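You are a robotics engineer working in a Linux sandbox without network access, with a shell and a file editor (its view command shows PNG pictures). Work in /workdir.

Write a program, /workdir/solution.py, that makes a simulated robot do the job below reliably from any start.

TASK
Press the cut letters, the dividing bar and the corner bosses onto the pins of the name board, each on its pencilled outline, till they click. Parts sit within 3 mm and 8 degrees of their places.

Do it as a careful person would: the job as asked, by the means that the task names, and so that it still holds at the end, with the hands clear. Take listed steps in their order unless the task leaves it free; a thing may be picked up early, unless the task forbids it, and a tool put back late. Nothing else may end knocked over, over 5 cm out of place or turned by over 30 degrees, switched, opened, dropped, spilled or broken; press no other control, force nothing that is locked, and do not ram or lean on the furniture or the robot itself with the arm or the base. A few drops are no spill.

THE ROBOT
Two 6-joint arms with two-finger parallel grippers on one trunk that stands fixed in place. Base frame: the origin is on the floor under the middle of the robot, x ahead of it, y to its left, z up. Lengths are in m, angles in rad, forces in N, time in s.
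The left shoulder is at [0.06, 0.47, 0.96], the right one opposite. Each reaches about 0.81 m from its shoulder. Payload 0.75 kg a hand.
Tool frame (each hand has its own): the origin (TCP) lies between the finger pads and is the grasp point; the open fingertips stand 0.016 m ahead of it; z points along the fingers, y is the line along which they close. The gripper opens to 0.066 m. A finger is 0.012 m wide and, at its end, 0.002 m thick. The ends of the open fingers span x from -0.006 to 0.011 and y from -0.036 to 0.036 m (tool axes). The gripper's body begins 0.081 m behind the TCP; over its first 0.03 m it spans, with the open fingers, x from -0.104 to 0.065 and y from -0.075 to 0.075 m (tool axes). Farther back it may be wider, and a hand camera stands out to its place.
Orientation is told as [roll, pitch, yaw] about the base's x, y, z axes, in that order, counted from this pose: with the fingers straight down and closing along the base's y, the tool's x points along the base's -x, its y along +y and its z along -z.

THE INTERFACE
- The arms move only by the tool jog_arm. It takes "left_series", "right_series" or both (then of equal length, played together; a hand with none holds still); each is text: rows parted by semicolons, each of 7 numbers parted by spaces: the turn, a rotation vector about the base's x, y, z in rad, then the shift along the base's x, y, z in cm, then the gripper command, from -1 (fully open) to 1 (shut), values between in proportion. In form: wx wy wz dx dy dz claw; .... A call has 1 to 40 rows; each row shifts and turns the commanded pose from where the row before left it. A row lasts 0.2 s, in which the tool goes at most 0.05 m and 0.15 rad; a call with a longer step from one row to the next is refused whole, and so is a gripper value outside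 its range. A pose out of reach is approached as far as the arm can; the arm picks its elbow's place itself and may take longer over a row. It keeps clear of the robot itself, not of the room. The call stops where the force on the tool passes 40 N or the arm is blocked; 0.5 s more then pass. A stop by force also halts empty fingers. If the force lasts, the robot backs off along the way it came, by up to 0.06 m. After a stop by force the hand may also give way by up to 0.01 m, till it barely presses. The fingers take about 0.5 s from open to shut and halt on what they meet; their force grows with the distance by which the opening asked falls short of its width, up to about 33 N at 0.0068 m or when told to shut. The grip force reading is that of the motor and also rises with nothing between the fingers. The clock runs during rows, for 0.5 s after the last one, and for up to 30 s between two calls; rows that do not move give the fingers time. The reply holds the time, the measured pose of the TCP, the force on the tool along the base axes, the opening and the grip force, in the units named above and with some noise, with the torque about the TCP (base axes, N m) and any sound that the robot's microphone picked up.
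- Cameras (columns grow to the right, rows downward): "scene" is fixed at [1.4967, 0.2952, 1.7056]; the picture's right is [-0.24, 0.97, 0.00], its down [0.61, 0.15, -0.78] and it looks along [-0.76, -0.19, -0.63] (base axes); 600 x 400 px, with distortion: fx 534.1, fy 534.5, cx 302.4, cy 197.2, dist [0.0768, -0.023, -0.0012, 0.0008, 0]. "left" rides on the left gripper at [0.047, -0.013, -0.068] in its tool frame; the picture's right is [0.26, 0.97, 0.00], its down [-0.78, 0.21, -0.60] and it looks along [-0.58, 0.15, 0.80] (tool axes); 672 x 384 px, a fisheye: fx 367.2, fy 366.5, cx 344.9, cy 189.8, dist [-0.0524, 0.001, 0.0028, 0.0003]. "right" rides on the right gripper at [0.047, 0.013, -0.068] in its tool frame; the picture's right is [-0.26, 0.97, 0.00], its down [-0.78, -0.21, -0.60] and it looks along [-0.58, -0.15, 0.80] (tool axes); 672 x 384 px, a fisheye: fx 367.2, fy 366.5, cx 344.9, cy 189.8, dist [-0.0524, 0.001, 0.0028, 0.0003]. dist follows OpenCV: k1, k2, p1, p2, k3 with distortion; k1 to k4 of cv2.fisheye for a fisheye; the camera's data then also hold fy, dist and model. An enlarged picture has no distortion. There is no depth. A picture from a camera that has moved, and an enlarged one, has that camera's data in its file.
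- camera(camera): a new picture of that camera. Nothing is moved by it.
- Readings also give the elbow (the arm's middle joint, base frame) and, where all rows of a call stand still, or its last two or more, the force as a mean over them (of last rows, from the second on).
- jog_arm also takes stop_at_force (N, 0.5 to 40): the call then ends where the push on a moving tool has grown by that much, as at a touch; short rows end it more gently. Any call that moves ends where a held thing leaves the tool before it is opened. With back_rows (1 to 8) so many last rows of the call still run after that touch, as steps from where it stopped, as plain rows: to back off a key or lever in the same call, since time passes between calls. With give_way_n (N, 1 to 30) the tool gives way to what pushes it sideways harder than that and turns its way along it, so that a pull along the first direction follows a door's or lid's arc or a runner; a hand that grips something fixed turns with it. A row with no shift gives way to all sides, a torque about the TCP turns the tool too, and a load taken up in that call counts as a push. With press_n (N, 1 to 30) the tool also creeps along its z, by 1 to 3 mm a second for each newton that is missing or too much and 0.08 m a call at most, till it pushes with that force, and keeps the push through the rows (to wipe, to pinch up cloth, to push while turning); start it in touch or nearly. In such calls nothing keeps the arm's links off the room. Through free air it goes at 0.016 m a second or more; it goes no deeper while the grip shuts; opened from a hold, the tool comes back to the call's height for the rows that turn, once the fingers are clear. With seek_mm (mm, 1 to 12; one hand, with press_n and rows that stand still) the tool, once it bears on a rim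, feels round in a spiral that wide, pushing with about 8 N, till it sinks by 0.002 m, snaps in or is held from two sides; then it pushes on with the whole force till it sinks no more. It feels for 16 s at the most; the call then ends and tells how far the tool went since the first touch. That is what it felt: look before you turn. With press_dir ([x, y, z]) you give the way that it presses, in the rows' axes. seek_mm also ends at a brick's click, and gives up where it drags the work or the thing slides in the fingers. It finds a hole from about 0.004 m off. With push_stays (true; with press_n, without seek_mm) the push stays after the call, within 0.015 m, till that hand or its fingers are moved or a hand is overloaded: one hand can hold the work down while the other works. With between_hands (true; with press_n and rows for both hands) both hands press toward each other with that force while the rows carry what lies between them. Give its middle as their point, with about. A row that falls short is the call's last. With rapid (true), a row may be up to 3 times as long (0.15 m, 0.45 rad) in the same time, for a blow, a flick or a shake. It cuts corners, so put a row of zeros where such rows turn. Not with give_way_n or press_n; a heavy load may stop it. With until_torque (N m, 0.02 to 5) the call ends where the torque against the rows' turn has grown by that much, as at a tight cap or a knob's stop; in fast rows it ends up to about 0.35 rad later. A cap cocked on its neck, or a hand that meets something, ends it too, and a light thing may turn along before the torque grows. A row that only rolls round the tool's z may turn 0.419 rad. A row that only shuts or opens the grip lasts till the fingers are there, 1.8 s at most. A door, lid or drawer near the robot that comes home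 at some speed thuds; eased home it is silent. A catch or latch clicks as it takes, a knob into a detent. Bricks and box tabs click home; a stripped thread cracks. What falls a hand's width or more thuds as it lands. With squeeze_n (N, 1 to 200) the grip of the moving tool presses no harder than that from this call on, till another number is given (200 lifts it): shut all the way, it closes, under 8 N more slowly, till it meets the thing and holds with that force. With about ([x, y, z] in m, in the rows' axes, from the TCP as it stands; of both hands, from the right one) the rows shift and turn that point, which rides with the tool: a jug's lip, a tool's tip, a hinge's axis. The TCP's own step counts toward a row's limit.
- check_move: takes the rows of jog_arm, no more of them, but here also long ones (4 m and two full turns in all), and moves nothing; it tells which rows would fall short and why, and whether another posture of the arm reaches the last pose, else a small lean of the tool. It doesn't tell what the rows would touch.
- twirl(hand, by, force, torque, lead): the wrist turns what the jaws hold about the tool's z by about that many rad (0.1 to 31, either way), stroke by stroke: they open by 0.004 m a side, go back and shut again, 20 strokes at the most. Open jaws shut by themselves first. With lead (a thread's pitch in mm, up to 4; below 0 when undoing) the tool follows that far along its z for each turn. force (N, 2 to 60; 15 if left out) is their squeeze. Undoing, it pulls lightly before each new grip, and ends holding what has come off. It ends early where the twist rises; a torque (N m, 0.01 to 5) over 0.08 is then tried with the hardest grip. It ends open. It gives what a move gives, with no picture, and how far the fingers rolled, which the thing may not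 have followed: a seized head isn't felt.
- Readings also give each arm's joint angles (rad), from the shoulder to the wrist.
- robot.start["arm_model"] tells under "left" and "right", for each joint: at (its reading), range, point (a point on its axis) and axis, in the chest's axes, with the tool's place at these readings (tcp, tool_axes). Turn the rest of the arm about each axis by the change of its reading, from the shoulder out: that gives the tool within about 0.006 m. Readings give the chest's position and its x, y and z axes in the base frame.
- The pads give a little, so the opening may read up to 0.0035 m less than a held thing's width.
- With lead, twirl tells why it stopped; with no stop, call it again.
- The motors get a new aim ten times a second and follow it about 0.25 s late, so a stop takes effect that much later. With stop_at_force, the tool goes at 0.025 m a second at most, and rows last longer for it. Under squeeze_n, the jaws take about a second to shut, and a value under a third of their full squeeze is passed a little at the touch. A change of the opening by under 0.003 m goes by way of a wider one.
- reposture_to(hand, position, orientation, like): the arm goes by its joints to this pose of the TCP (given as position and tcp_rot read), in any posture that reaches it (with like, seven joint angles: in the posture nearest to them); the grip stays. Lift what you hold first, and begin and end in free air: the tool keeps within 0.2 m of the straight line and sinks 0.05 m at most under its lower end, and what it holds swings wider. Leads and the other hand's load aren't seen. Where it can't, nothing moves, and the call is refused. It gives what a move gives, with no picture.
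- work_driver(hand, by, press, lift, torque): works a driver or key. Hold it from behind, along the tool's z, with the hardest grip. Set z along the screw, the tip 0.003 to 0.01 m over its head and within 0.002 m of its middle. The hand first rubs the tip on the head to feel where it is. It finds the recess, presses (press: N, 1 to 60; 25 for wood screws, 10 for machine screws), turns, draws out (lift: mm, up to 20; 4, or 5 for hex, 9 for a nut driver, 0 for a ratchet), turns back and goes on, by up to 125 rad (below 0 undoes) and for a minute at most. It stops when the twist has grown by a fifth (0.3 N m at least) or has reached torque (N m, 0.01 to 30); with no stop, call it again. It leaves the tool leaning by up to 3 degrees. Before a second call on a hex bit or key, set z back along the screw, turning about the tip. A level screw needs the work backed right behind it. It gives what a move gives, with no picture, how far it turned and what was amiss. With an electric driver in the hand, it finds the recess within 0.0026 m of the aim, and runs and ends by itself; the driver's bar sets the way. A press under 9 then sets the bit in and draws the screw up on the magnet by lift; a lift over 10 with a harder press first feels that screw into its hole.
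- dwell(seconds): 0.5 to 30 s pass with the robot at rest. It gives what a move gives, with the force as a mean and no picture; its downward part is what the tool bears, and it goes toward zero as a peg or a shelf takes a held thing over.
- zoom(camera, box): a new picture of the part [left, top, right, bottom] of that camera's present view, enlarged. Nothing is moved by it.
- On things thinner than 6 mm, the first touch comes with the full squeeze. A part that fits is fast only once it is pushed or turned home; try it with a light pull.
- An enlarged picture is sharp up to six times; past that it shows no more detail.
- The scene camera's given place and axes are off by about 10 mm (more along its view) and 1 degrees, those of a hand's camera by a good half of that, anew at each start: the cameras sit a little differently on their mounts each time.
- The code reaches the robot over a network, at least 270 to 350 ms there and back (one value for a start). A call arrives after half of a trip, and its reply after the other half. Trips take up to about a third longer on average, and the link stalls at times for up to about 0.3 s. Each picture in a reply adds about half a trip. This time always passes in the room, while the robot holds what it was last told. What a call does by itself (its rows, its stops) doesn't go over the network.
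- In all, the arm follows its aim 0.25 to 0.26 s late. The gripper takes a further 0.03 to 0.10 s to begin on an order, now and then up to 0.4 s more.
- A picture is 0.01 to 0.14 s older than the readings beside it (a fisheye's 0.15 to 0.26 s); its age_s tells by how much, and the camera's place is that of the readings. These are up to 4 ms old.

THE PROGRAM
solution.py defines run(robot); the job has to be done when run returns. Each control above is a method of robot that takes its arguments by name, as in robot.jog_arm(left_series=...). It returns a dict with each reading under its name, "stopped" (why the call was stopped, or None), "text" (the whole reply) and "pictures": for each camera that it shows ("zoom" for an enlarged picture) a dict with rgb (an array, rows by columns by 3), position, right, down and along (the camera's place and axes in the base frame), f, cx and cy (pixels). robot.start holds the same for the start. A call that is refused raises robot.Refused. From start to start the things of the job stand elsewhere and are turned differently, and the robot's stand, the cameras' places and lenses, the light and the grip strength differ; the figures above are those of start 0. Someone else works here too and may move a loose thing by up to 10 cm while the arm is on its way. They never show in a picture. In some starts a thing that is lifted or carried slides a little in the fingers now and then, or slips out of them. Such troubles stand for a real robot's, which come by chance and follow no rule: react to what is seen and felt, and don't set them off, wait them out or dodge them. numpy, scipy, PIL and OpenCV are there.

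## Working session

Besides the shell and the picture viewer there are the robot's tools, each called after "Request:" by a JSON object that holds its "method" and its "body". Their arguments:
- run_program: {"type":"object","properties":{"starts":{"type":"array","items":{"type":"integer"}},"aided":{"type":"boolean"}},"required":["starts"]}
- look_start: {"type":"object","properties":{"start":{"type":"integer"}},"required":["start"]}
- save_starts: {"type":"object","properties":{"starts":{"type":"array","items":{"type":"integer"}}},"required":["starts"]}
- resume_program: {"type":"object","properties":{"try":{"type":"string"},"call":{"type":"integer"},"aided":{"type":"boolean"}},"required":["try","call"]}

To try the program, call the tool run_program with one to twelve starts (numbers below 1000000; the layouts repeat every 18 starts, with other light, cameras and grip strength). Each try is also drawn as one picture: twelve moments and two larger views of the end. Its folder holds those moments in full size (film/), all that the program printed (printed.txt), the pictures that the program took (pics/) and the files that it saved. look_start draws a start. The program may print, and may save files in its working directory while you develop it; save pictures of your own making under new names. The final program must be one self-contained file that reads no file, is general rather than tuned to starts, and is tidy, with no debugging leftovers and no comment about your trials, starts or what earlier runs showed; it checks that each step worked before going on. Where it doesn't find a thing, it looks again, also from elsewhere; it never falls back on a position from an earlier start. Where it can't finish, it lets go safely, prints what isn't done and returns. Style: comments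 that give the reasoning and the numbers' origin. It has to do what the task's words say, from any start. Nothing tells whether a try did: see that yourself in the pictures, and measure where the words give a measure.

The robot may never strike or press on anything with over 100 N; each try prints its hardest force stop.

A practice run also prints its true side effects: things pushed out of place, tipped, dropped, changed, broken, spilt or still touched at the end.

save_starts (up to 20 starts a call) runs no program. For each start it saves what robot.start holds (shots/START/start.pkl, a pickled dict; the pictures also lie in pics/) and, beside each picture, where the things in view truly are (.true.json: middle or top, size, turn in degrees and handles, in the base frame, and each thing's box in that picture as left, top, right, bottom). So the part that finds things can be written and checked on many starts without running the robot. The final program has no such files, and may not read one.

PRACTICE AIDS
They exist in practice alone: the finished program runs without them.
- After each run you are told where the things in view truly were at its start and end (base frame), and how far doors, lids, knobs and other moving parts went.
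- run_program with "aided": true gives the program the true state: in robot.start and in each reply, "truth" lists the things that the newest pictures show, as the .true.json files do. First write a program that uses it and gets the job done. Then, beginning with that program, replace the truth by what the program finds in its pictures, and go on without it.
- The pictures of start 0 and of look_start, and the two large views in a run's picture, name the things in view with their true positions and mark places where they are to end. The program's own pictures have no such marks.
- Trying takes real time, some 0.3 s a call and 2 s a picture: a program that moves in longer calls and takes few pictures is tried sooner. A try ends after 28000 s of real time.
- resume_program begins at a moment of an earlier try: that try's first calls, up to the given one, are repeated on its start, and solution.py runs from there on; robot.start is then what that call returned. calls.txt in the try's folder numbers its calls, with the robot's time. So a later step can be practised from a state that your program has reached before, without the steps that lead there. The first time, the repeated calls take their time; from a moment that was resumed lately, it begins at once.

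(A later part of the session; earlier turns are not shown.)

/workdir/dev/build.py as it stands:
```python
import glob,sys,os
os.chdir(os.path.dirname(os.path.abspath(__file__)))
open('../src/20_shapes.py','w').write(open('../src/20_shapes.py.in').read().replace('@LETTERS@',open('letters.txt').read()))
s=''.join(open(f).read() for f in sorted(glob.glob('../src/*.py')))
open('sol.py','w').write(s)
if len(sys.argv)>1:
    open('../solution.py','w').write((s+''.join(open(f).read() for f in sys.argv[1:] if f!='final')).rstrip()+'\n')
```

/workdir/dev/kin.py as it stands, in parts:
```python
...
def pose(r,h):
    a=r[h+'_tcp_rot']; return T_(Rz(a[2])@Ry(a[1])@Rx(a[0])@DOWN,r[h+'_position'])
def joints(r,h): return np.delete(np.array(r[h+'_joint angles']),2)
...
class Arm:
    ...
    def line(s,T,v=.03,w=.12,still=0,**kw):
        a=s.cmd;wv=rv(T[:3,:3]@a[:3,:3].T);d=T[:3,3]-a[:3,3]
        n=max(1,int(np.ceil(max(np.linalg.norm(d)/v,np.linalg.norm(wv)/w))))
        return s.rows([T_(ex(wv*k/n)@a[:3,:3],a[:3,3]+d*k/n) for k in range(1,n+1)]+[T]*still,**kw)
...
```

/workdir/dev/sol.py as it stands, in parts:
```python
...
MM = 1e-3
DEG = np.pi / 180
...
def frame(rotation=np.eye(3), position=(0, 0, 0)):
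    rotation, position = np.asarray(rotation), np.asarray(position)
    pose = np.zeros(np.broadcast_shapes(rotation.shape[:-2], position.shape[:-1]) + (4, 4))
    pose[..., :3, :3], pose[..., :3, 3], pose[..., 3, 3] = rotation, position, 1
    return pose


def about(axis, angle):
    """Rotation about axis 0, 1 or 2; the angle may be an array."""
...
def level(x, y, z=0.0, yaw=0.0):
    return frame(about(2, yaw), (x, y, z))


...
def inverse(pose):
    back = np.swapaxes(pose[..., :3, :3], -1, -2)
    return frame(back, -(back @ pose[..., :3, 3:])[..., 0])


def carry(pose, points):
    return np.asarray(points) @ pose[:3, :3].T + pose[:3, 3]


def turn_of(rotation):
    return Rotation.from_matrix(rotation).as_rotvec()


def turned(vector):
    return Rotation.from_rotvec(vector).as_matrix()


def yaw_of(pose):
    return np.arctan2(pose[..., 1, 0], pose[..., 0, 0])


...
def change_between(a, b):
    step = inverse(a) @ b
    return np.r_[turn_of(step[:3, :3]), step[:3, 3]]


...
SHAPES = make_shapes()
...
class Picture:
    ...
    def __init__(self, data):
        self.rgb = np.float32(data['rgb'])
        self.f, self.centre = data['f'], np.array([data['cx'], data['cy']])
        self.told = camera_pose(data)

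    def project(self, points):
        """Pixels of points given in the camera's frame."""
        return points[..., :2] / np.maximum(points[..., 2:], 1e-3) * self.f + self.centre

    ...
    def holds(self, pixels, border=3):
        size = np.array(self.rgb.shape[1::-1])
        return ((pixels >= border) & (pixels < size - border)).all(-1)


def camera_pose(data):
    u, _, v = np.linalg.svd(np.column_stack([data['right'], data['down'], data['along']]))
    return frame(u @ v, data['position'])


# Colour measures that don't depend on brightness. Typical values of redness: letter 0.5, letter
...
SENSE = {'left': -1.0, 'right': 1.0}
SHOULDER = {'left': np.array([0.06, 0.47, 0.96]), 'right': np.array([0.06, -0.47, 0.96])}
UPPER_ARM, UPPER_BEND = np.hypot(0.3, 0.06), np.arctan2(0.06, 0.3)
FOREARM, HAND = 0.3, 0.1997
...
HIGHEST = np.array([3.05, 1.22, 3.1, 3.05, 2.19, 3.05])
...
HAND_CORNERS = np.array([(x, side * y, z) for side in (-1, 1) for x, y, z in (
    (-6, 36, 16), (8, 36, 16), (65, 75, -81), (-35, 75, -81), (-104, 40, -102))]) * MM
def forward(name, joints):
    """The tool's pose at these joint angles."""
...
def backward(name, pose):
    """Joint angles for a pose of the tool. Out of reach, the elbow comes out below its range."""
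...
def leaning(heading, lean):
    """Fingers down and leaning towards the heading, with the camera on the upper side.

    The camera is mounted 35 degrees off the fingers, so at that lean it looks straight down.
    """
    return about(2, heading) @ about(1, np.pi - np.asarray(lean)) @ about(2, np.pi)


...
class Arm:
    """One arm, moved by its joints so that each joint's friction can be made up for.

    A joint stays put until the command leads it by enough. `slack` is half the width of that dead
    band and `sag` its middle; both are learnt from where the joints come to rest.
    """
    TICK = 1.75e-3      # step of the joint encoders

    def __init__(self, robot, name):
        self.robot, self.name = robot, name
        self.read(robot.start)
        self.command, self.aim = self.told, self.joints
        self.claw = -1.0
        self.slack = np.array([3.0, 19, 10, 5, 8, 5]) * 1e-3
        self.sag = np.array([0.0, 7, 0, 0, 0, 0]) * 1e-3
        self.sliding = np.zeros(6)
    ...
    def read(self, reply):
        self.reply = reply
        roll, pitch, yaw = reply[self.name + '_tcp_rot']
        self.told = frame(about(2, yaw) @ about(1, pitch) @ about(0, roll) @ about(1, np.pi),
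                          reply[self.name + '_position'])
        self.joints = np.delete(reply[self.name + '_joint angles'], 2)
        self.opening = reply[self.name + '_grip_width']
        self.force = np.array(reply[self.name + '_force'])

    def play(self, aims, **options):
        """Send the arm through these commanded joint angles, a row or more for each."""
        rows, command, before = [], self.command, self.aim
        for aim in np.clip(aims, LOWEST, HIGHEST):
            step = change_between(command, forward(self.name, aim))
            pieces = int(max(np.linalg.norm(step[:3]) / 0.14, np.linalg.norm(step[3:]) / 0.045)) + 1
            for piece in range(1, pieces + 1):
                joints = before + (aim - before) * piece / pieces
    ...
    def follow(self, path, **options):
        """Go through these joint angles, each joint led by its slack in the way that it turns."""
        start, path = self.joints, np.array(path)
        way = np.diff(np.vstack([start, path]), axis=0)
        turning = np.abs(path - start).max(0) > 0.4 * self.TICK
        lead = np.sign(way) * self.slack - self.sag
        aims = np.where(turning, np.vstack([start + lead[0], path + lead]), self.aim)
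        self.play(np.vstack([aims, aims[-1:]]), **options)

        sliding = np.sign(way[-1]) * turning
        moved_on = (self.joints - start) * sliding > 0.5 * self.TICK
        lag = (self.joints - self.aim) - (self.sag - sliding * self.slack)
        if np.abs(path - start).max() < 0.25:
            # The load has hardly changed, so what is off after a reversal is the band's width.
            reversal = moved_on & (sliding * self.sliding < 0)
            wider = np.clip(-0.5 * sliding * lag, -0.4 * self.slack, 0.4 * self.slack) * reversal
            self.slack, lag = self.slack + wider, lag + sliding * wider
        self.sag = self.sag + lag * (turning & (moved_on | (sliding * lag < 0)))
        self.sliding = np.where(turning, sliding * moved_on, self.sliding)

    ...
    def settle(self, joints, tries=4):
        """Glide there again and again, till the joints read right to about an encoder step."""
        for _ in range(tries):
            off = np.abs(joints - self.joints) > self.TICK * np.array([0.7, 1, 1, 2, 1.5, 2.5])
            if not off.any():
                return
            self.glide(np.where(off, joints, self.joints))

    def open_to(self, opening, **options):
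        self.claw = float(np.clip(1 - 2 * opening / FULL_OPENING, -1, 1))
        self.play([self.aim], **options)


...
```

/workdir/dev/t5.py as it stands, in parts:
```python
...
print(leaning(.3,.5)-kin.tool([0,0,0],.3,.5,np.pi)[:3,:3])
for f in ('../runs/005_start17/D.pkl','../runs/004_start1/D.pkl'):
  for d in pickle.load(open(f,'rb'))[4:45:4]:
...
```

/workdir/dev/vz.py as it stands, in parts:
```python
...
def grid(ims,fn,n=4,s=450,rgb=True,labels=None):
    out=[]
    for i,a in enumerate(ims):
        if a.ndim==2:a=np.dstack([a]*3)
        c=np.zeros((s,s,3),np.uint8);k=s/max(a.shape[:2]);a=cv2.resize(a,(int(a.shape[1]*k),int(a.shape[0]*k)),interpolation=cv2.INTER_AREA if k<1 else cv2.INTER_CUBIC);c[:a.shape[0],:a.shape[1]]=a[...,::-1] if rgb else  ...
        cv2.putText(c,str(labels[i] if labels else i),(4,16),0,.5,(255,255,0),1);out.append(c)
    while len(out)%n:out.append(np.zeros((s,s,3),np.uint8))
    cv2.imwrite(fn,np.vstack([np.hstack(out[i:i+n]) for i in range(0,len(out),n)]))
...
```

```bash
cd /workdir/dev && cat > t6.py <<'E'
from sol import *;import pickle,kin
np.set_printoptions(suppress=True,linewidth=200,precision=1)
L=pickle.load(open('../runs/003_start1/log.pkl','rb'))
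for c,r in L[3:60]:
    T=kin.pose(r,'left');q=kin.joints(r,'left');b=backward('left',T)
    print(backward('left',c)[:3]*1e3,b*1e3,q*1e3,(b-q)*1e3)
E
python3 t6.py
```

```text
[ 572.8  431.  1640.2] [ 570.5  410.9 1660.1  -18.   447.7   31.3] [ 571.  412. 1658.  -16.  450.   30.] [-0.5 -1.1  2.1 -2.  -2.3  1.3]
[ 572.8  431.  1640.2] [ 570.6  411.8 1660.6  -17.   450.3   31.3] [ 571.  414. 1660.  -16.  449.   30.] [-0.4 -2.2  0.6 -1.   1.3  1.3]
[ 570.3  435.8 1632. ] [ 569.6  420.3 1660.2   -7.4  449.1   17. ] [ 571.  422. 1658.  -12.  449.   21.] [-1.4 -1.7  2.2  4.6  0.1 -4. ]
[ 567.9  440.7 1623.7] [ 568.8  427.7 1649.7   -6.4  450.2   15.4] [ 569.  429. 1649.  -10.  449.   19.] [-0.2 -1.3  0.7  3.6  1.2 -3.6]
[ 565.5  445.6 1615.4] [ 565.1  432.5 1642.9   -1.5  450.2    8. ] [ 565.  435. 1641.   -5.  452.   12.] [ 0.1 -2.5  1.9  3.5 -1.8 -4. ]
[ 563.1  450.6 1607. ] [ 563.9  437.9 1633.4   -0.   454.3    5.7] [ 565.  438. 1634.   -3.  456.    9.] [-1.1 -0.1 -0.6  3.  -1.7 -3.3]
[ 560.8  455.5 1598.6] [ 560.5  441.6 1627.1    4.5  456.9   -1.1] [ 560.  443. 1625.    2.  457.    2.] [ 0.5 -1.4  2.1  2.5 -0.1 -3.1]
[ 558.4  460.5 1590.1] [ 557.6  447.9 1616.8    8.3  460.9   -6.9] [ 559.  449. 1614.    5.  463.   -3.] [-1.4 -1.1  2.8  3.3 -2.1 -3.9]
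[ 556.1  465.5 1581.6] [ 554.9  453.6 1607.1   11.7  464.9  -12.2] [ 555.  454. 1606.    9.  466.  -10.] [-0.1 -0.4  1.1  2.7 -1.1 -2.2]
[ 558.4  460.5 1590.1] [ 554.7  453.7 1606.6   11.8  465.3  -12.4] [ 555.  456. 1606.    9.  466.  -10.] [-0.3 -2.3  0.6  2.8 -0.7 -2.4]
[ 560.8  455.5 1598.6] [ 555.6  453.  1609.1    7.8  465.4   -4.9] [ 555.  456. 1607.    7.  466.   -7.] [ 0.6 -3.   2.1  0.8 -0.6  2.1]
[ 563.1  450.6 1607. ] [ 557.2  453.2 1611.8    8.9  463.5   -3.7] [ 557.  456. 1609.    7.  466.   -3.] [ 0.2 -2.8  2.8  1.9 -2.5 -0.7]
[ 565.5  445.6 1615.4] [ 560.6  453.3 1621.1    3.5  463.2    4.8] [ 560.  456. 1618.    3.  466.    2.] [ 0.6 -2.7  3.1  0.5 -2.8  2.8]
[ 567.9  440.7 1623.7] [ 562.9  452.7 1628.3   -1.3  461.6    9.3] [ 562.  454. 1625.    0.  464.    7.] [ 0.9 -1.3  3.3 -1.3 -2.4  2.3]
[ 570.3  435.8 1632. ] [ 564.7  452.5 1638.7   -1.2  457.4   10.8] [ 565.  454. 1635.   -3.  459.   12.] [-0.3 -1.5  3.7  1.8 -1.6 -1.2]
[ 572.8  431.  1640.2] [ 568.3  451.4 1646.9   -8.   453.2   19.9] [ 567.  454. 1644.   -7.  456.   17.] [ 1.3 -2.6  2.9 -1.  -2.8  2.9]
[ 575.2  426.1 1648.3] [ 568.1  451.7 1654.4   -7.7  450.5   19.5] [ 569.  454. 1651.   -7.  452.   17.] [-0.9 -2.3  3.4 -0.7 -1.5  2.5]
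[ 577.7  421.3 1656.4] [ 570.5  450.4 1658.8  -10.5  451.4   24. ] [ 571.  452. 1658.  -10.  452.   24.] [-0.5 -1.6  0.8 -0.5 -0.6  0. ]
[ 580.2  416.5 1664.5] [ 573.9  444.1 1668.9  -17.6  445.7   35. ] [ 572.  445. 1667.  -14.  449.   30.] [ 1.9 -0.9  1.9 -3.6 -3.3  5. ]
[ 582.7  411.7 1672.5] [ 576.   437.4 1678.   -20.5  443.3   39.4] [ 576.  440. 1674.  -17.  445.   37.] [ 0.  -2.6  4.  -3.5 -1.7  2.4]
[ 585.3  406.9 1680.4] [ 578.6  432.8 1687.4  -24.   438.5   44.7] [ 578.  435. 1686.  -21.  440.   40.] [ 0.6 -2.2  1.4 -3.  -1.5  4.7]
[ 582.7  411.7 1672.5] [ 578.7  431.7 1689.4  -24.4  435.7   45.2] [ 578.  435. 1686.  -23.  440.   40.] [ 0.7 -3.3  3.4 -1.4 -4.3  5.2]
[ 580.2  416.5 1664.5] [ 578.5  431.5 1688.1  -21.4  437.1   40.6] [ 578.  433. 1686.  -21.  440.   38.] [ 0.5 -1.5  2.1 -0.4 -2.9  2.6]
[ 577.7  421.3 1656.4] [ 574.9  431.7 1676.5  -17.   440.5   33.6] [ 574.  433. 1676.  -16.  440.   30.] [ 0.9 -1.3  0.5 -1.   0.5  3.6]
[ 575.2  426.1 1648.3] [ 572.9  431.4 1670.2  -11.8  443.    25.5] [ 572.  433. 1669.  -12.  443.   26.] [ 0.9 -1.6  1.2  0.2  0.  -0.5]
[ 572.8  431.  1640.2] [ 571.   431.8 1659.8   -9.4  448.    21.7] [ 571.  433. 1658.  -10.  449.   21.] [ 0.  -1.2  1.8  0.6 -1.   0.7]
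[ 569.   427.8 1645.4] [ 566.7  431.2 1659.6   -3.8  448.8   13.1] [ 567.  433. 1658.   -5.  449.   14.] [-0.3 -1.8  1.6  1.2 -0.2 -0.9]
[ 565.2  424.7 1650.6] [ 563.3  431.6 1659.8    0.7  446.2    6.2] [ 564.  433. 1658.    0.  449.    5.] [-0.7 -1.4  1.8  0.7 -2.8  1.2]
[ 561.3  421.7 1655.8] [ 561.2  431.4 1659.7    5.8  448.5   -0.1] [ 562.  433. 1658.    3.  449.    2.] [-0.8 -1.6  1.7  2.8 -0.5 -2.1]
[ 557.5  418.6 1660.9] [ 558.   431.3 1667.     7.7  444.3   -4.5] [ 557.  433. 1665.    9.  447.   -7.] [ 1.  -1.7  2.  -1.3 -2.7  2.5]
[ 553.6  415.6 1666. ] [ 551.6  430.6 1669.6   16.1  444.4  -17.3] [ 552.  433. 1667.   17.  445.  -19.] [-0.4 -2.4  2.6 -0.9 -0.6  1.7]
[ 549.7  412.6 1671. ] [ 548.5  430.8 1674.5   18.9  443.4  -21.6] [ 548.  431. 1674.   21.  443.  -24.] [ 0.5 -0.2  0.5 -2.1  0.4  2.4]
[ 545.8  409.6 1676. ] [ 542.7  429.3 1682.    27.9  438.5  -35.4] [ 543.  431. 1679.   28.  442.  -37.] [-0.3 -1.7  3.  -0.1 -3.5  1.6]
[ 549.7  412.6 1671. ] [ 542.9  429.1 1683.3   27.2  437.5  -31.4] [ 543.  431. 1681.   26.  440.  -31.] [-0.1 -1.9  2.3  1.2 -2.5 -0.4]
[ 553.6  415.6 1666. ] [ 546.5  429.2 1682.6   22.5  437.9  -24.1] [ 546.  431. 1681.   21.  440.  -24.] [ 0.5 -1.8  1.6  1.5 -2.1 -0.1]
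[ 557.5  418.6 1660.9] [ 549.7  429.  1681.4   18.1  439.3  -17.5] [ 550.  431. 1679.   17.  440.  -17.] [-0.3 -2.   2.4  1.1 -0.7 -0.5]
[ 561.3  421.7 1655.8] [ 555.5  429.3 1680.5   11.9  438.8   -7.9] [ 555.  431. 1679.   10.  440.   -7.] [ 0.5 -1.7  1.5  1.9 -1.2 -0.9]
[ 565.2  424.7 1650.6] [ 560.4  428.5 1674.5    3.9  438.5    4.2] [ 560.  431. 1672.    5.  442.    2.] [ 0.4 -2.5  2.5 -1.1 -3.5  2.2]
[ 569.   427.8 1645.4] [ 564.1  429.5 1666.4   -4.3  443.7   13.9] [ 564.  431. 1665.   -2.  445.    9.] [ 0.1 -1.5  1.4 -2.3 -1.3  4.9]
[ 572.8  431.  1640.2] [ 567.5  428.4 1665.9   -7.5  443.2   18.7] [ 567.  431. 1663.   -7.  445.   16.] [ 0.5 -2.6  2.9 -0.5 -1.8  2.7]
[ 576.6  434.1 1634.9] [ 570.6  429.5 1658.4  -10.3  447.7   23. ] [ 571.  431. 1658.  -10.  449.   24.] [-0.4 -1.5  0.4 -0.3 -1.3 -1. ]
[ 580.3  437.3 1629.5] [ 574.2  429.9 1654.1  -14.5  448.6   32.1] [ 574.  431. 1653.  -16.  449.   31.] [ 0.2 -1.1  1.1  1.5 -0.4  1.1]
[ 584.1  440.5 1624.1] [ 577.7  429.  1647.5  -17.8  452.2   37. ] [ 578.  431. 1646.  -21.  452.   40.] [-0.3 -2.   1.5  3.2  0.2 -3. ]
[ 587.8  443.7 1618.7] [ 582.   431.9 1640.   -26.6  455.9   47.6] [ 581.  433. 1639.  -26.  457.   45.] [ 1.  -1.1  1.  -0.6 -1.1  2.6]
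[ 591.5  446.9 1613.2] [ 586.5  433.7 1638.1  -32.4  456.1   56.4] [ 586.  435. 1637.  -31.  457.   56.] [ 0.5 -1.3  1.1 -1.4 -0.9  0.4]
[ 587.8  443.7 1618.7] [ 586.   434.1 1637.4  -29.2  456.3   51.5] [ 586.  435. 1635.  -31.  457.   54.] [-0.  -0.9  2.4  1.8 -0.7 -2.5]
[ 584.1  440.5 1624.1] [ 584.5  433.5 1637.6  -27.2  456.7   48.5] [ 585.  435. 1635.  -28.  457.   49.] [-0.5 -1.5  2.6  0.8 -0.3 -0.5]
[ 580.3  437.3 1629.5] [ 580.1  434.  1639.   -21.5  455.7   39.8] [ 579.  436. 1637.  -23.  457.   40.] [ 1.1 -2.   2.   1.5 -1.3 -0.2]
[ 576.6  434.1 1634.9] [ 575.8  433.8 1641.3  -16.   455.6   33. ] [ 576.  436. 1639.  -16.  457.   31.] [-0.2 -2.2  2.3 -0.  -1.4  2. ]
[ 572.8  431.  1640.2] [ 572.1  433.9 1646.4  -10.8  454.2   23.7] [ 572.  436. 1644.  -12.  456.   24.] [ 0.1 -2.1  2.4  1.2 -1.8 -0.3]
[ 572.8  427.8 1637.9] [ 571.5  434.2 1648.2  -10.1  453.2   22.7] [ 571.  436. 1646.  -10.  454.   23.] [ 0.5 -1.8  2.2 -0.1 -0.8 -0.3]
[ 572.8  424.7 1635.5] [ 571.2  433.9 1649.4   -9.6  454.3   22. ] [ 571.  436. 1648.  -10.  456.   23.] [ 0.2 -2.1  1.4  0.4 -1.7 -1. ]
[ 572.8  421.6 1633.1] [ 570.8  433.6 1649.3   -8.8  459.7   21. ] [ 571.  435. 1648.  -10.  461.   23.] [-0.2 -1.4  1.3  1.2 -1.3 -2. ]
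[ 572.8  418.6 1630.7] [ 570.6  434.3 1647.4   -8.3  466.9   20.4] [ 571.  435. 1646.  -10.  468.   23.] [-0.4 -0.7  1.4  1.7 -1.1 -2.6]
[ 572.8  415.5 1628.2] [ 570.5  433.6 1648.4   -7.8  472.6   19.9] [ 571.  435. 1646.  -10.  475.   23.] [-0.5 -1.4  2.4  2.2 -2.4 -3.1]
[ 572.8  412.6 1625.7] [ 570.4  433.6 1646.3   -7.6  478.7   19.6] [ 571.  435. 1644.  -10.  480.   23.] [-0.6 -1.4  2.3  2.4 -1.3 -3.4]
[ 572.8  409.6 1623.1] [ 570.7  433.7 1640.4  -10.1  486.5   23.7] [ 571.  435. 1639.  -10.  489.   21.] [-0.3 -1.3  1.4 -0.1 -2.5  2.7]
```

```bash
cd /workdir && sed -i 's/np.hypot(0.3, 0.06), np.arctan2(0.06, 0.3)/np.hypot(0.3, 0.05955), np.arctan2(0.05955, 0.3)/' src/40_arm.py && cd dev && python3 build.py && cat > t6.py <<'E'
from sol import *;import pickle,kin
np.set_printoptions(suppress=True,linewidth=200,precision=2)
L=pickle.load(open('../runs/003_start1/log.pkl','rb'))
E=np.array([change_between(forward('left',kin.joints(r,'left')),kin.pose(r,'left')) for c,r in L[:-1]])*1e3
print(E.mean(0),E.std(0))
for f in ('../runs/005_start17/D.pkl','../runs/004_start1/D.pkl'):
  for h in SENSE:
    D=[d for d in pickle.load(open(f,'rb')) if d['h']==h]
    E=np.array([change_between(forward(h,kin.joints(d['r'],h)),kin.pose(d['r'],h)) for d in D])*1e3;print(E.mean(0),E.std(0))
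    M=[inverse(kin.pose(d['r'],h))@camera_pose(d['pic']) for d in D if d['pic']['rgb'].shape[0]>600]
    E=np.array([change_between(M[0],m) for m in M])*1e3;print('  cam',E.mean(0),E.std(0),M[0][:3,3]*1e3)
E
python3 t6.py
```

```text
[ 0.31 -1.29 -0.69 -0.26 -0.07 -0.12] [0.65 1.27 1.15 0.36 0.34 0.27]
[ 0.05 -0.85 -0.92 -0.11  0.01  0.06] [1.16 1.   0.97 0.32 0.25 0.19]
  cam [ 0.97 -0.42 -0.91 -0.1  -0.14  0.11] [0.88 0.77 0.75 0.14 0.14 0.14] [ 47.83 -12.52 -68.54]
[-0.06 -0.83  0.58 -0.15 -0.01  0.08] [1.   0.99 0.89 0.36 0.32 0.34]
  cam [-0.68  0.67 -0.28  0.17 -0.14 -0.18] [0.92 0.73 0.76 0.34 0.28 0.19] [ 47.36  12.2  -67.32]
[ 0.14 -0.69 -0.2  -0.22  0.15  0.08] [0.76 0.82 0.95 0.35 0.31 0.24]
  cam [ 0.12 -0.02 -0.02  0.03  0.    0.01] [0.89 0.88 0.77 0.36 0.18 0.22] [ 47.85 -12.33 -68.69]
[-0.01 -0.17  0.91  0.25  0.31 -0.07] [0.77 1.44 0.8  0.58 0.35 0.37]
  cam [-0.35  0.23 -0.24 -0.37  0.06 -0.1 ] [0.8  0.47 0.93 0.18 0.08 0.42] [ 46.64  13.06 -67.72]
```

```bash
cd /workdir && python3 - <<'E'
s=open('src/40_arm.py').read()
s=s.replace("""        self.joints = np.delete(reply[self.name + '_joint angles'], 2)
        self.opening = reply[self.name + '_grip_width']
        self.force = np.array(reply[self.name + '_force'])
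""","""        self.opening = reply[self.name + '_grip_width']
        self.force = np.array(reply[self.name + '_force'])
        # The joint angles come in steps of 0.1 degree, the tool's pose to 1 mrad and 0.1 mm.
        rough = np.delete(reply[self.name + '_joint angles'], 2)
        pose, noise = forward(self.name, rough), np.repeat([1e-3, 0.1 * MM], 3)
        slope = np.array([change_between(pose, near) / 1e-5 / noise
                          for near in forward(self.name, rough + 1e-5 * np.eye(6))])
        self.joints = rough + np.linalg.solve(slope @ slope.T + np.eye(6) / 1e-3 ** 2,
                                              slope @ (change_between(pose, self.told) / noise))
""")
s=s.replace("""    TICK = 1.75e-3      # step of the joint encoders
""","""    CLOSE = np.array([0.5, 1, 0.8, 2.5, 2, 4]) * 1e-3       # each moves the tool by 0.3 to 0.6 mm
""")
s=s.replace("np.abs(path - start).max(0) > 0.4 * self.TICK","np.abs(path - start).max(0) > 0.5 * self.CLOSE")
s=s.replace("(self.joints - start) * sliding > 0.5 * self.TICK","(self.joints - start) * sliding > self.CLOSE")
s=s.replace("np.abs(joints - self.joints) > self.TICK * np.array([0.7, 1, 1, 2, 1.5, 2.5])","np.abs(joints - self.joints) > self.CLOSE")
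s=s.replace("till the joints read right to about an encoder step.","till the joints read right.")
s=s.replace("""    def open_to(""",'''    def travel(self, joints, floor):
        """Go there by the joints, with the shoulder raised wherever the hand is under the floor."""
        count = int((np.abs(joints - self.joints) / [0.07, 0.07, 0.09, 0.14, 0.14, 0.14]).max()) + 2
        path = np.linspace(self.joints, joints, count)
        for _ in range(3):
            corners = np.array([carry(pose, HAND_CORNERS) for pose in forward(self.name, path)])
            radius = np.linalg.norm((corners - SHOULDER[self.name])[..., :2], axis=-1)
            path[:, 1] -= (np.maximum(floor - corners[..., 2], 0) / (radius + 0.05)).max(1)
        self.follow(np.vstack([path, joints]))

    def swing(self, joints):
        """Go there round the waist and turn the hand about the upright, so a part stays level."""
        ends = forward(self.name, np.array([self.joints, joints]))
        x, y, z = (ends[:, :3, 3] - ends[:, :3, 2] * HAND - SHOULDER[self.name]).T
        short = yaw_of(ends[1, :3, :3] @ ends[0, :3, :3].T)
        rest = turn_of(ends[0, :3, :3].T @ about(2, -short) @ ends[1, :3, :3])
        for turn in (short, short - np.copysign(2 * np.pi, short)):
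            count = int(max(np.linalg.norm(ends[1, :3, 3] - ends[0, :3, 3]) / 0.025,
                            abs(turn) / 0.1)) + 2
            share = np.linspace(0, 1, count)
            bearing, radius, height = (np.interp(share, (0, 1), values)
                                       for values in (np.arctan2(y, x), np.hypot(x, y), z))
            rotation = about(2, share * turn) @ ends[0, :3, :3] @ turned(np.outer(share, rest))
            wrist = np.c_[radius * np.cos(bearing), radius * np.sin(bearing), height]
            path = backward(self.name, frame(rotation, SHOULDER[self.name] + wrist
                                             + rotation[:, :, 2] * HAND))
            if np.abs(np.diff(path, axis=0)).max() < 0.4 and (path[:, 4] < HIGHEST[4]).all():
                return self.follow(path[1:])
        self.travel(joints, ends[:, 2, 3].min())

    def open_to(''')
open('src/40_arm.py','w').write(s)
s=open('src/30_vision.py').read()
s=s.replace("""        self.told = camera_pose(data)
""","""        self.told = camera_pose(data)
        self.blind = np.zeros(self.rgb.shape[:2], np.uint8)
""")
s=s.replace("""        size = np.array(self.rgb.shape[1::-1])
        return ((pixels >= border) & (pixels < size - border)).all(-1)
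""","""        size = np.array(self.rgb.shape[1::-1])
        column, row = np.int32(np.clip(pixels, 0, size - 1)).T
        return ((pixels >= border) & (pixels < size - border)).all(-1) & (self.blind[row, column] == 0)

    def cover(self, corners):
        \"\"\"Leave out what lies behind the convex body with these corners (camera's frame).\"\"\"
        hull = cv2.convexHull(np.int32(np.clip(self.project(corners), -5000, 5000)))
        cv2.fillConvexPoly(self.blind, hull, 1)
""")
s=s.replace('''def camera_pose(data):''','''def enlarge(robot, camera, middle, half):
    """The zoom tool's reply for a window of the undistorted view, in units of the focal length."""
    lens = robot.start['pictures'][camera]
    height, width = lens['rgb'].shape[:2]
    corners = np.array(middle) + np.outer((-1, 1), (half, half * (1 if camera != 'scene' else 2 / 3)))
    radius, k = np.linalg.norm(corners, axis=1, keepdims=True) + 1e-9, lens['dist']
    bent = np.arctan(radius) if lens['model'] == 'fisheye' else radius
    pixels = (corners / radius * bent * (1 + k[0] * bent ** 2 + k[1] * bent ** 4) * lens['f']
              + (lens['cx'], lens['cy']))
    box = np.clip(pixels, [(0, 0), (20, 20)], [(width - 20, height - 20), (width, height)])
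    return robot.zoom(camera=camera, box=[int(round(value)) for value in box.ravel()])


def camera_pose(data):''')
open('src/30_vision.py','w').write(s)
E
cat > src/60_grips.py <<'E'
# ---------------------------------------------------------------------------------------------
# Where a part can be pinched.
# ---------------------------------------------------------------------------------------------

PINCH = np.array([1.1, 0, 13.5]) * MM       # the middle of the fingertips, in the tool frame


def find_pinches(shape):
    """Rows of x, y, heading, width and flaw; the fingers close across the heading.

    A pinch is good where the two fingertips meet the walls squarely and opposite each other, so
    that closing doesn't turn the part, and near the middle, so that pressing doesn't tip it.
    """
    points, tangents = shape.outline[:, :2], shape.outline[:, 3:5]
    middle, rows = shape.holes[:, :2].mean(0), []
    for heading in np.arange(0, 360, 5) * DEG:
        axes = about(2, heading)[:2, :2]
        along, across = (points @ axes).T
        best = None
        for offset in middle @ axes[:, 0] + np.arange(-16, 17) * MM:
            strip = np.flatnonzero(np.abs(along - offset) < 4 * MM)
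            swept = (along > offset - 14 * MM) & (along < offset + 7 * MM)
            if len(strip) < 4:
                continue
            ends = strip[[across[strip].argmin(), across[strip].argmax()]]
            width = np.diff(across[ends])[0]
            skew = np.abs(tangents[ends] @ axes[:, 1]).max()
            # The finger above the tip stands back by 0.1 mm a mm; more of the part must not stick out.
            beyond = (np.abs(across - across[ends].mean()) - width / 2
                      - 0.1 * np.maximum(offset - along - 4 * MM, 0))[swept].max()
            flats = [along[strip][np.abs(across[strip] - across[end]) < 0.1 * MM] for end in ends]
            apart = max(flats[0].min() - flats[1].max(), flats[1].min() - flats[0].max(), 0)
            off_middle = abs(offset - middle @ axes[:, 0])
            flaw = (skew / 0.25) ** 2 + (apart / width / 0.12) ** 2 + (off_middle / (12 * MM)) ** 2 \\
                + (max(beyond, 0) / (0.5 * MM)) ** 2
            if 10 * MM < width < 54 * MM and flaw < 3 and (best is None or flaw < best[-1]):
                best = (*(axes @ (offset, across[ends].mean())), heading, width, flaw)
        if best:
            rows.append(best)
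    return np.array(rows)


def grip_pose(pinch, lean, height=7.5 * MM):
    """The tool's pose in the part's frame."""
    rotation = leaning(pinch[..., 2], lean)
    spot = np.stack([pinch[..., 0], pinch[..., 1], np.full(pinch.shape[:-1], height)], -1)
    return frame(rotation, spot - rotation @ PINCH)


E
sed -i 's/\\\\$/\\/' src/60_grips.py
cd dev && python3 build.py && cat > t7.py <<'E'
from sol import *;from vz import *;import time
ims=[]
for n,sh in SHAPES.items():
    t=time.time();P=find_pinches(sh);print(n,len(P),'%.2f'%(time.time()-t),np.round(P[:,2]/DEG).astype(int).tolist(),np.round(P[:,4],1).tolist() if len(P)<50 else '')
    k=4200 if n!='bar' else 2000;im=np.full((450,450,3),255,np.uint8);px=lambda p:np.int32(np.array(p)*[k,-k]+225)
    cv2.fillPoly(im,[px(l) for l in sh.loops],(230,150,150))
    for h in sh.holes:cv2.circle(im,tuple(px(h[:2]).tolist()),7,(0,0,0),-1)
    for x,y,h,w,f in P:
        a=np.array([np.cos(h),np.sin(h)]);b=np.array([-a[1],a[0]])
        for s in(-1,1):cv2.line(im,tuple(px((x,y)+s*b*w/2-a*.004).tolist()),tuple(px((x,y)+s*b*w/2+a*.004).tolist()),(int(f*85),0,255-int(f*85)),1)
        cv2.circle(im,tuple(px((x,y)).tolist()),2,(0,150,0),-1)
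    ims.append(im)
grid(ims,'../v/a.png',5,380,labels=list(SHAPES))
E
python3 t7.py
```

```text
aa 35 0.08 [0, 5, 10, 15, 20, 25, 30, 35, 145, 150, 155, 160, 165, 170, 175, 180, 185, 190, 195, 200, 205, 210, 215, 220, 225, 310, 315, 320, 325, 330, 335, 340, 345, 350, 355] [1.7, 0.8, 0.7, 1.1, 1.4, 1.6, 1.8, 2.5, 2.3, 2.3, 1.6, 1.8, 1.2, 1.6, 1.4, 1.6, 0.7, 0.5, 0.6, 0.5, 0.6, 0.6, 0.6, 1.0, 1.2, 1.4, 1.2, 0.9, 0.8, 0.7, 0.6, 0.9, 0.9, 1.6, 1.2]
na 43 0.08 [0, 5, 10, 15, 65, 75, 80, 85, 90, 95, 100, 105, 110, 115, 120, 125, 130, 140, 145, 155, 160, 165, 170, 175, 180, 185, 190, 195, 245, 255, 260, 265, 270, 275, 280, 285, 290, 295, 300, 305, 345, 350, 355] [1.9, 2.1, 2.4, 1.4, 2.2, 1.7, 1.7, 1.3, 0.7, 0.7, 0.7, 0.7, 0.6, 0.7, 0.5, 1.0, 1.5, 1.8, 1.7, 1.3, 0.8, 0.6, 1.3, 1.4, 1.7, 2.0, 2.2, 2.7, 2.9, 1.7, 1.7, 1.3, 0.7, 0.9, 0.7, 0.7, 0.9, 0.7, 0.7, 1.5, 1.2, 1.3, 1.4]
da 57 0.08 [0, 5, 10, 15, 20, 25, 30, 35, 40, 45, 50, 55, 60, 65, 70, 75, 80, 85, 90, 95, 100, 105, 110, 115, 120, 125, 160, 165, 170, 175, 180, 185, 190, 195, 200, 205, 210, 215, 220, 225, 230, 235, 240, 245, 250, 255, 260, 265, 270, 275, 280, 285, 290, 295, 300, 350, 355] 
ni 36 0.08 [0, 5, 10, 20, 25, 30, 65, 75, 80, 85, 90, 95, 100, 105, 110, 150, 155, 160, 165, 170, 175, 180, 185, 190, 195, 250, 255, 260, 265, 270, 275, 280, 285, 290, 350, 355] [2.4, 1.9, 2.6, 2.0, 2.5, 2.7, 3.0, 2.4, 1.5, 0.9, 0.6, 0.5, 0.5, 0.9, 2.9, 2.5, 3.0, 3.0, 2.6, 2.9, 1.7, 2.3, 2.2, 2.3, 2.8, 2.8, 2.3, 1.6, 0.9, 0.6, 0.8, 0.6, 0.9, 2.2, 2.5, 1.8]
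la 67 0.08 [0, 5, 10, 35, 40, 45, 50, 55, 60, 65, 70, 75, 80, 85, 90, 95, 100, 105, 110, 115, 120, 125, 130, 135, 140, 145, 150, 155, 160, 165, 170, 175, 180, 185, 190, 195, 200, 210, 215, 220, 225, 230, 235, 240, 245, 250, 255, 260, 265, 270, 275, 280, 285, 290, 295, 300, 305, 310, 315, 320, 325, 330, 335, 340, 345, 350, 355] 
ya 13 0.08 [0, 5, 10, 15, 20, 25, 180, 185, 190, 195, 200, 205, 355] [1.0, 0.7, 0.4, 0.2, 0.6, 0.9, 1.3, 0.3, 0.4, 0.1, 1.2, 2.0, 2.2]
o 72 0.08 [0, 5, 10, 15, 20, 25, 30, 35, 40, 45, 50, 55, 60, 65, 70, 75, 80, 85, 90, 95, 100, 105, 110, 115, 120, 125, 130, 135, 140, 145, 150, 155, 160, 165, 170, 175, 180, 185, 190, 195, 200, 205, 210, 215, 220, 225, 230, 235, 240, 245, 250, 255, 260, 265, 270, 275, 280, 285, 290, 295, 300, 305, 310, 315, 320, 325, 330, 335, 340, 345, 350, 355] 
bar 2 0.08 [0, 180] [0.0, 0.0]
boss 72 0.07 [0, 5, 10, 15, 20, 25, 30, 35, 40, 45, 50, 55, 60, 65, 70, 75, 80, 85, 90, 95, 100, 105, 110, 115, 120, 125, 130, 135, 140, 145, 150, 155, 160, 165, 170, 175, 180, 185, 190, 195, 200, 205, 210, 215, 220, 225, 230, 235, 240, 245, 250, 255, 260, 265, 270, 275, 280, 285, 290, 295, 300, 305, 310, 315, 320, 325, 330, 335, 340, 345, 350, 355] 
```

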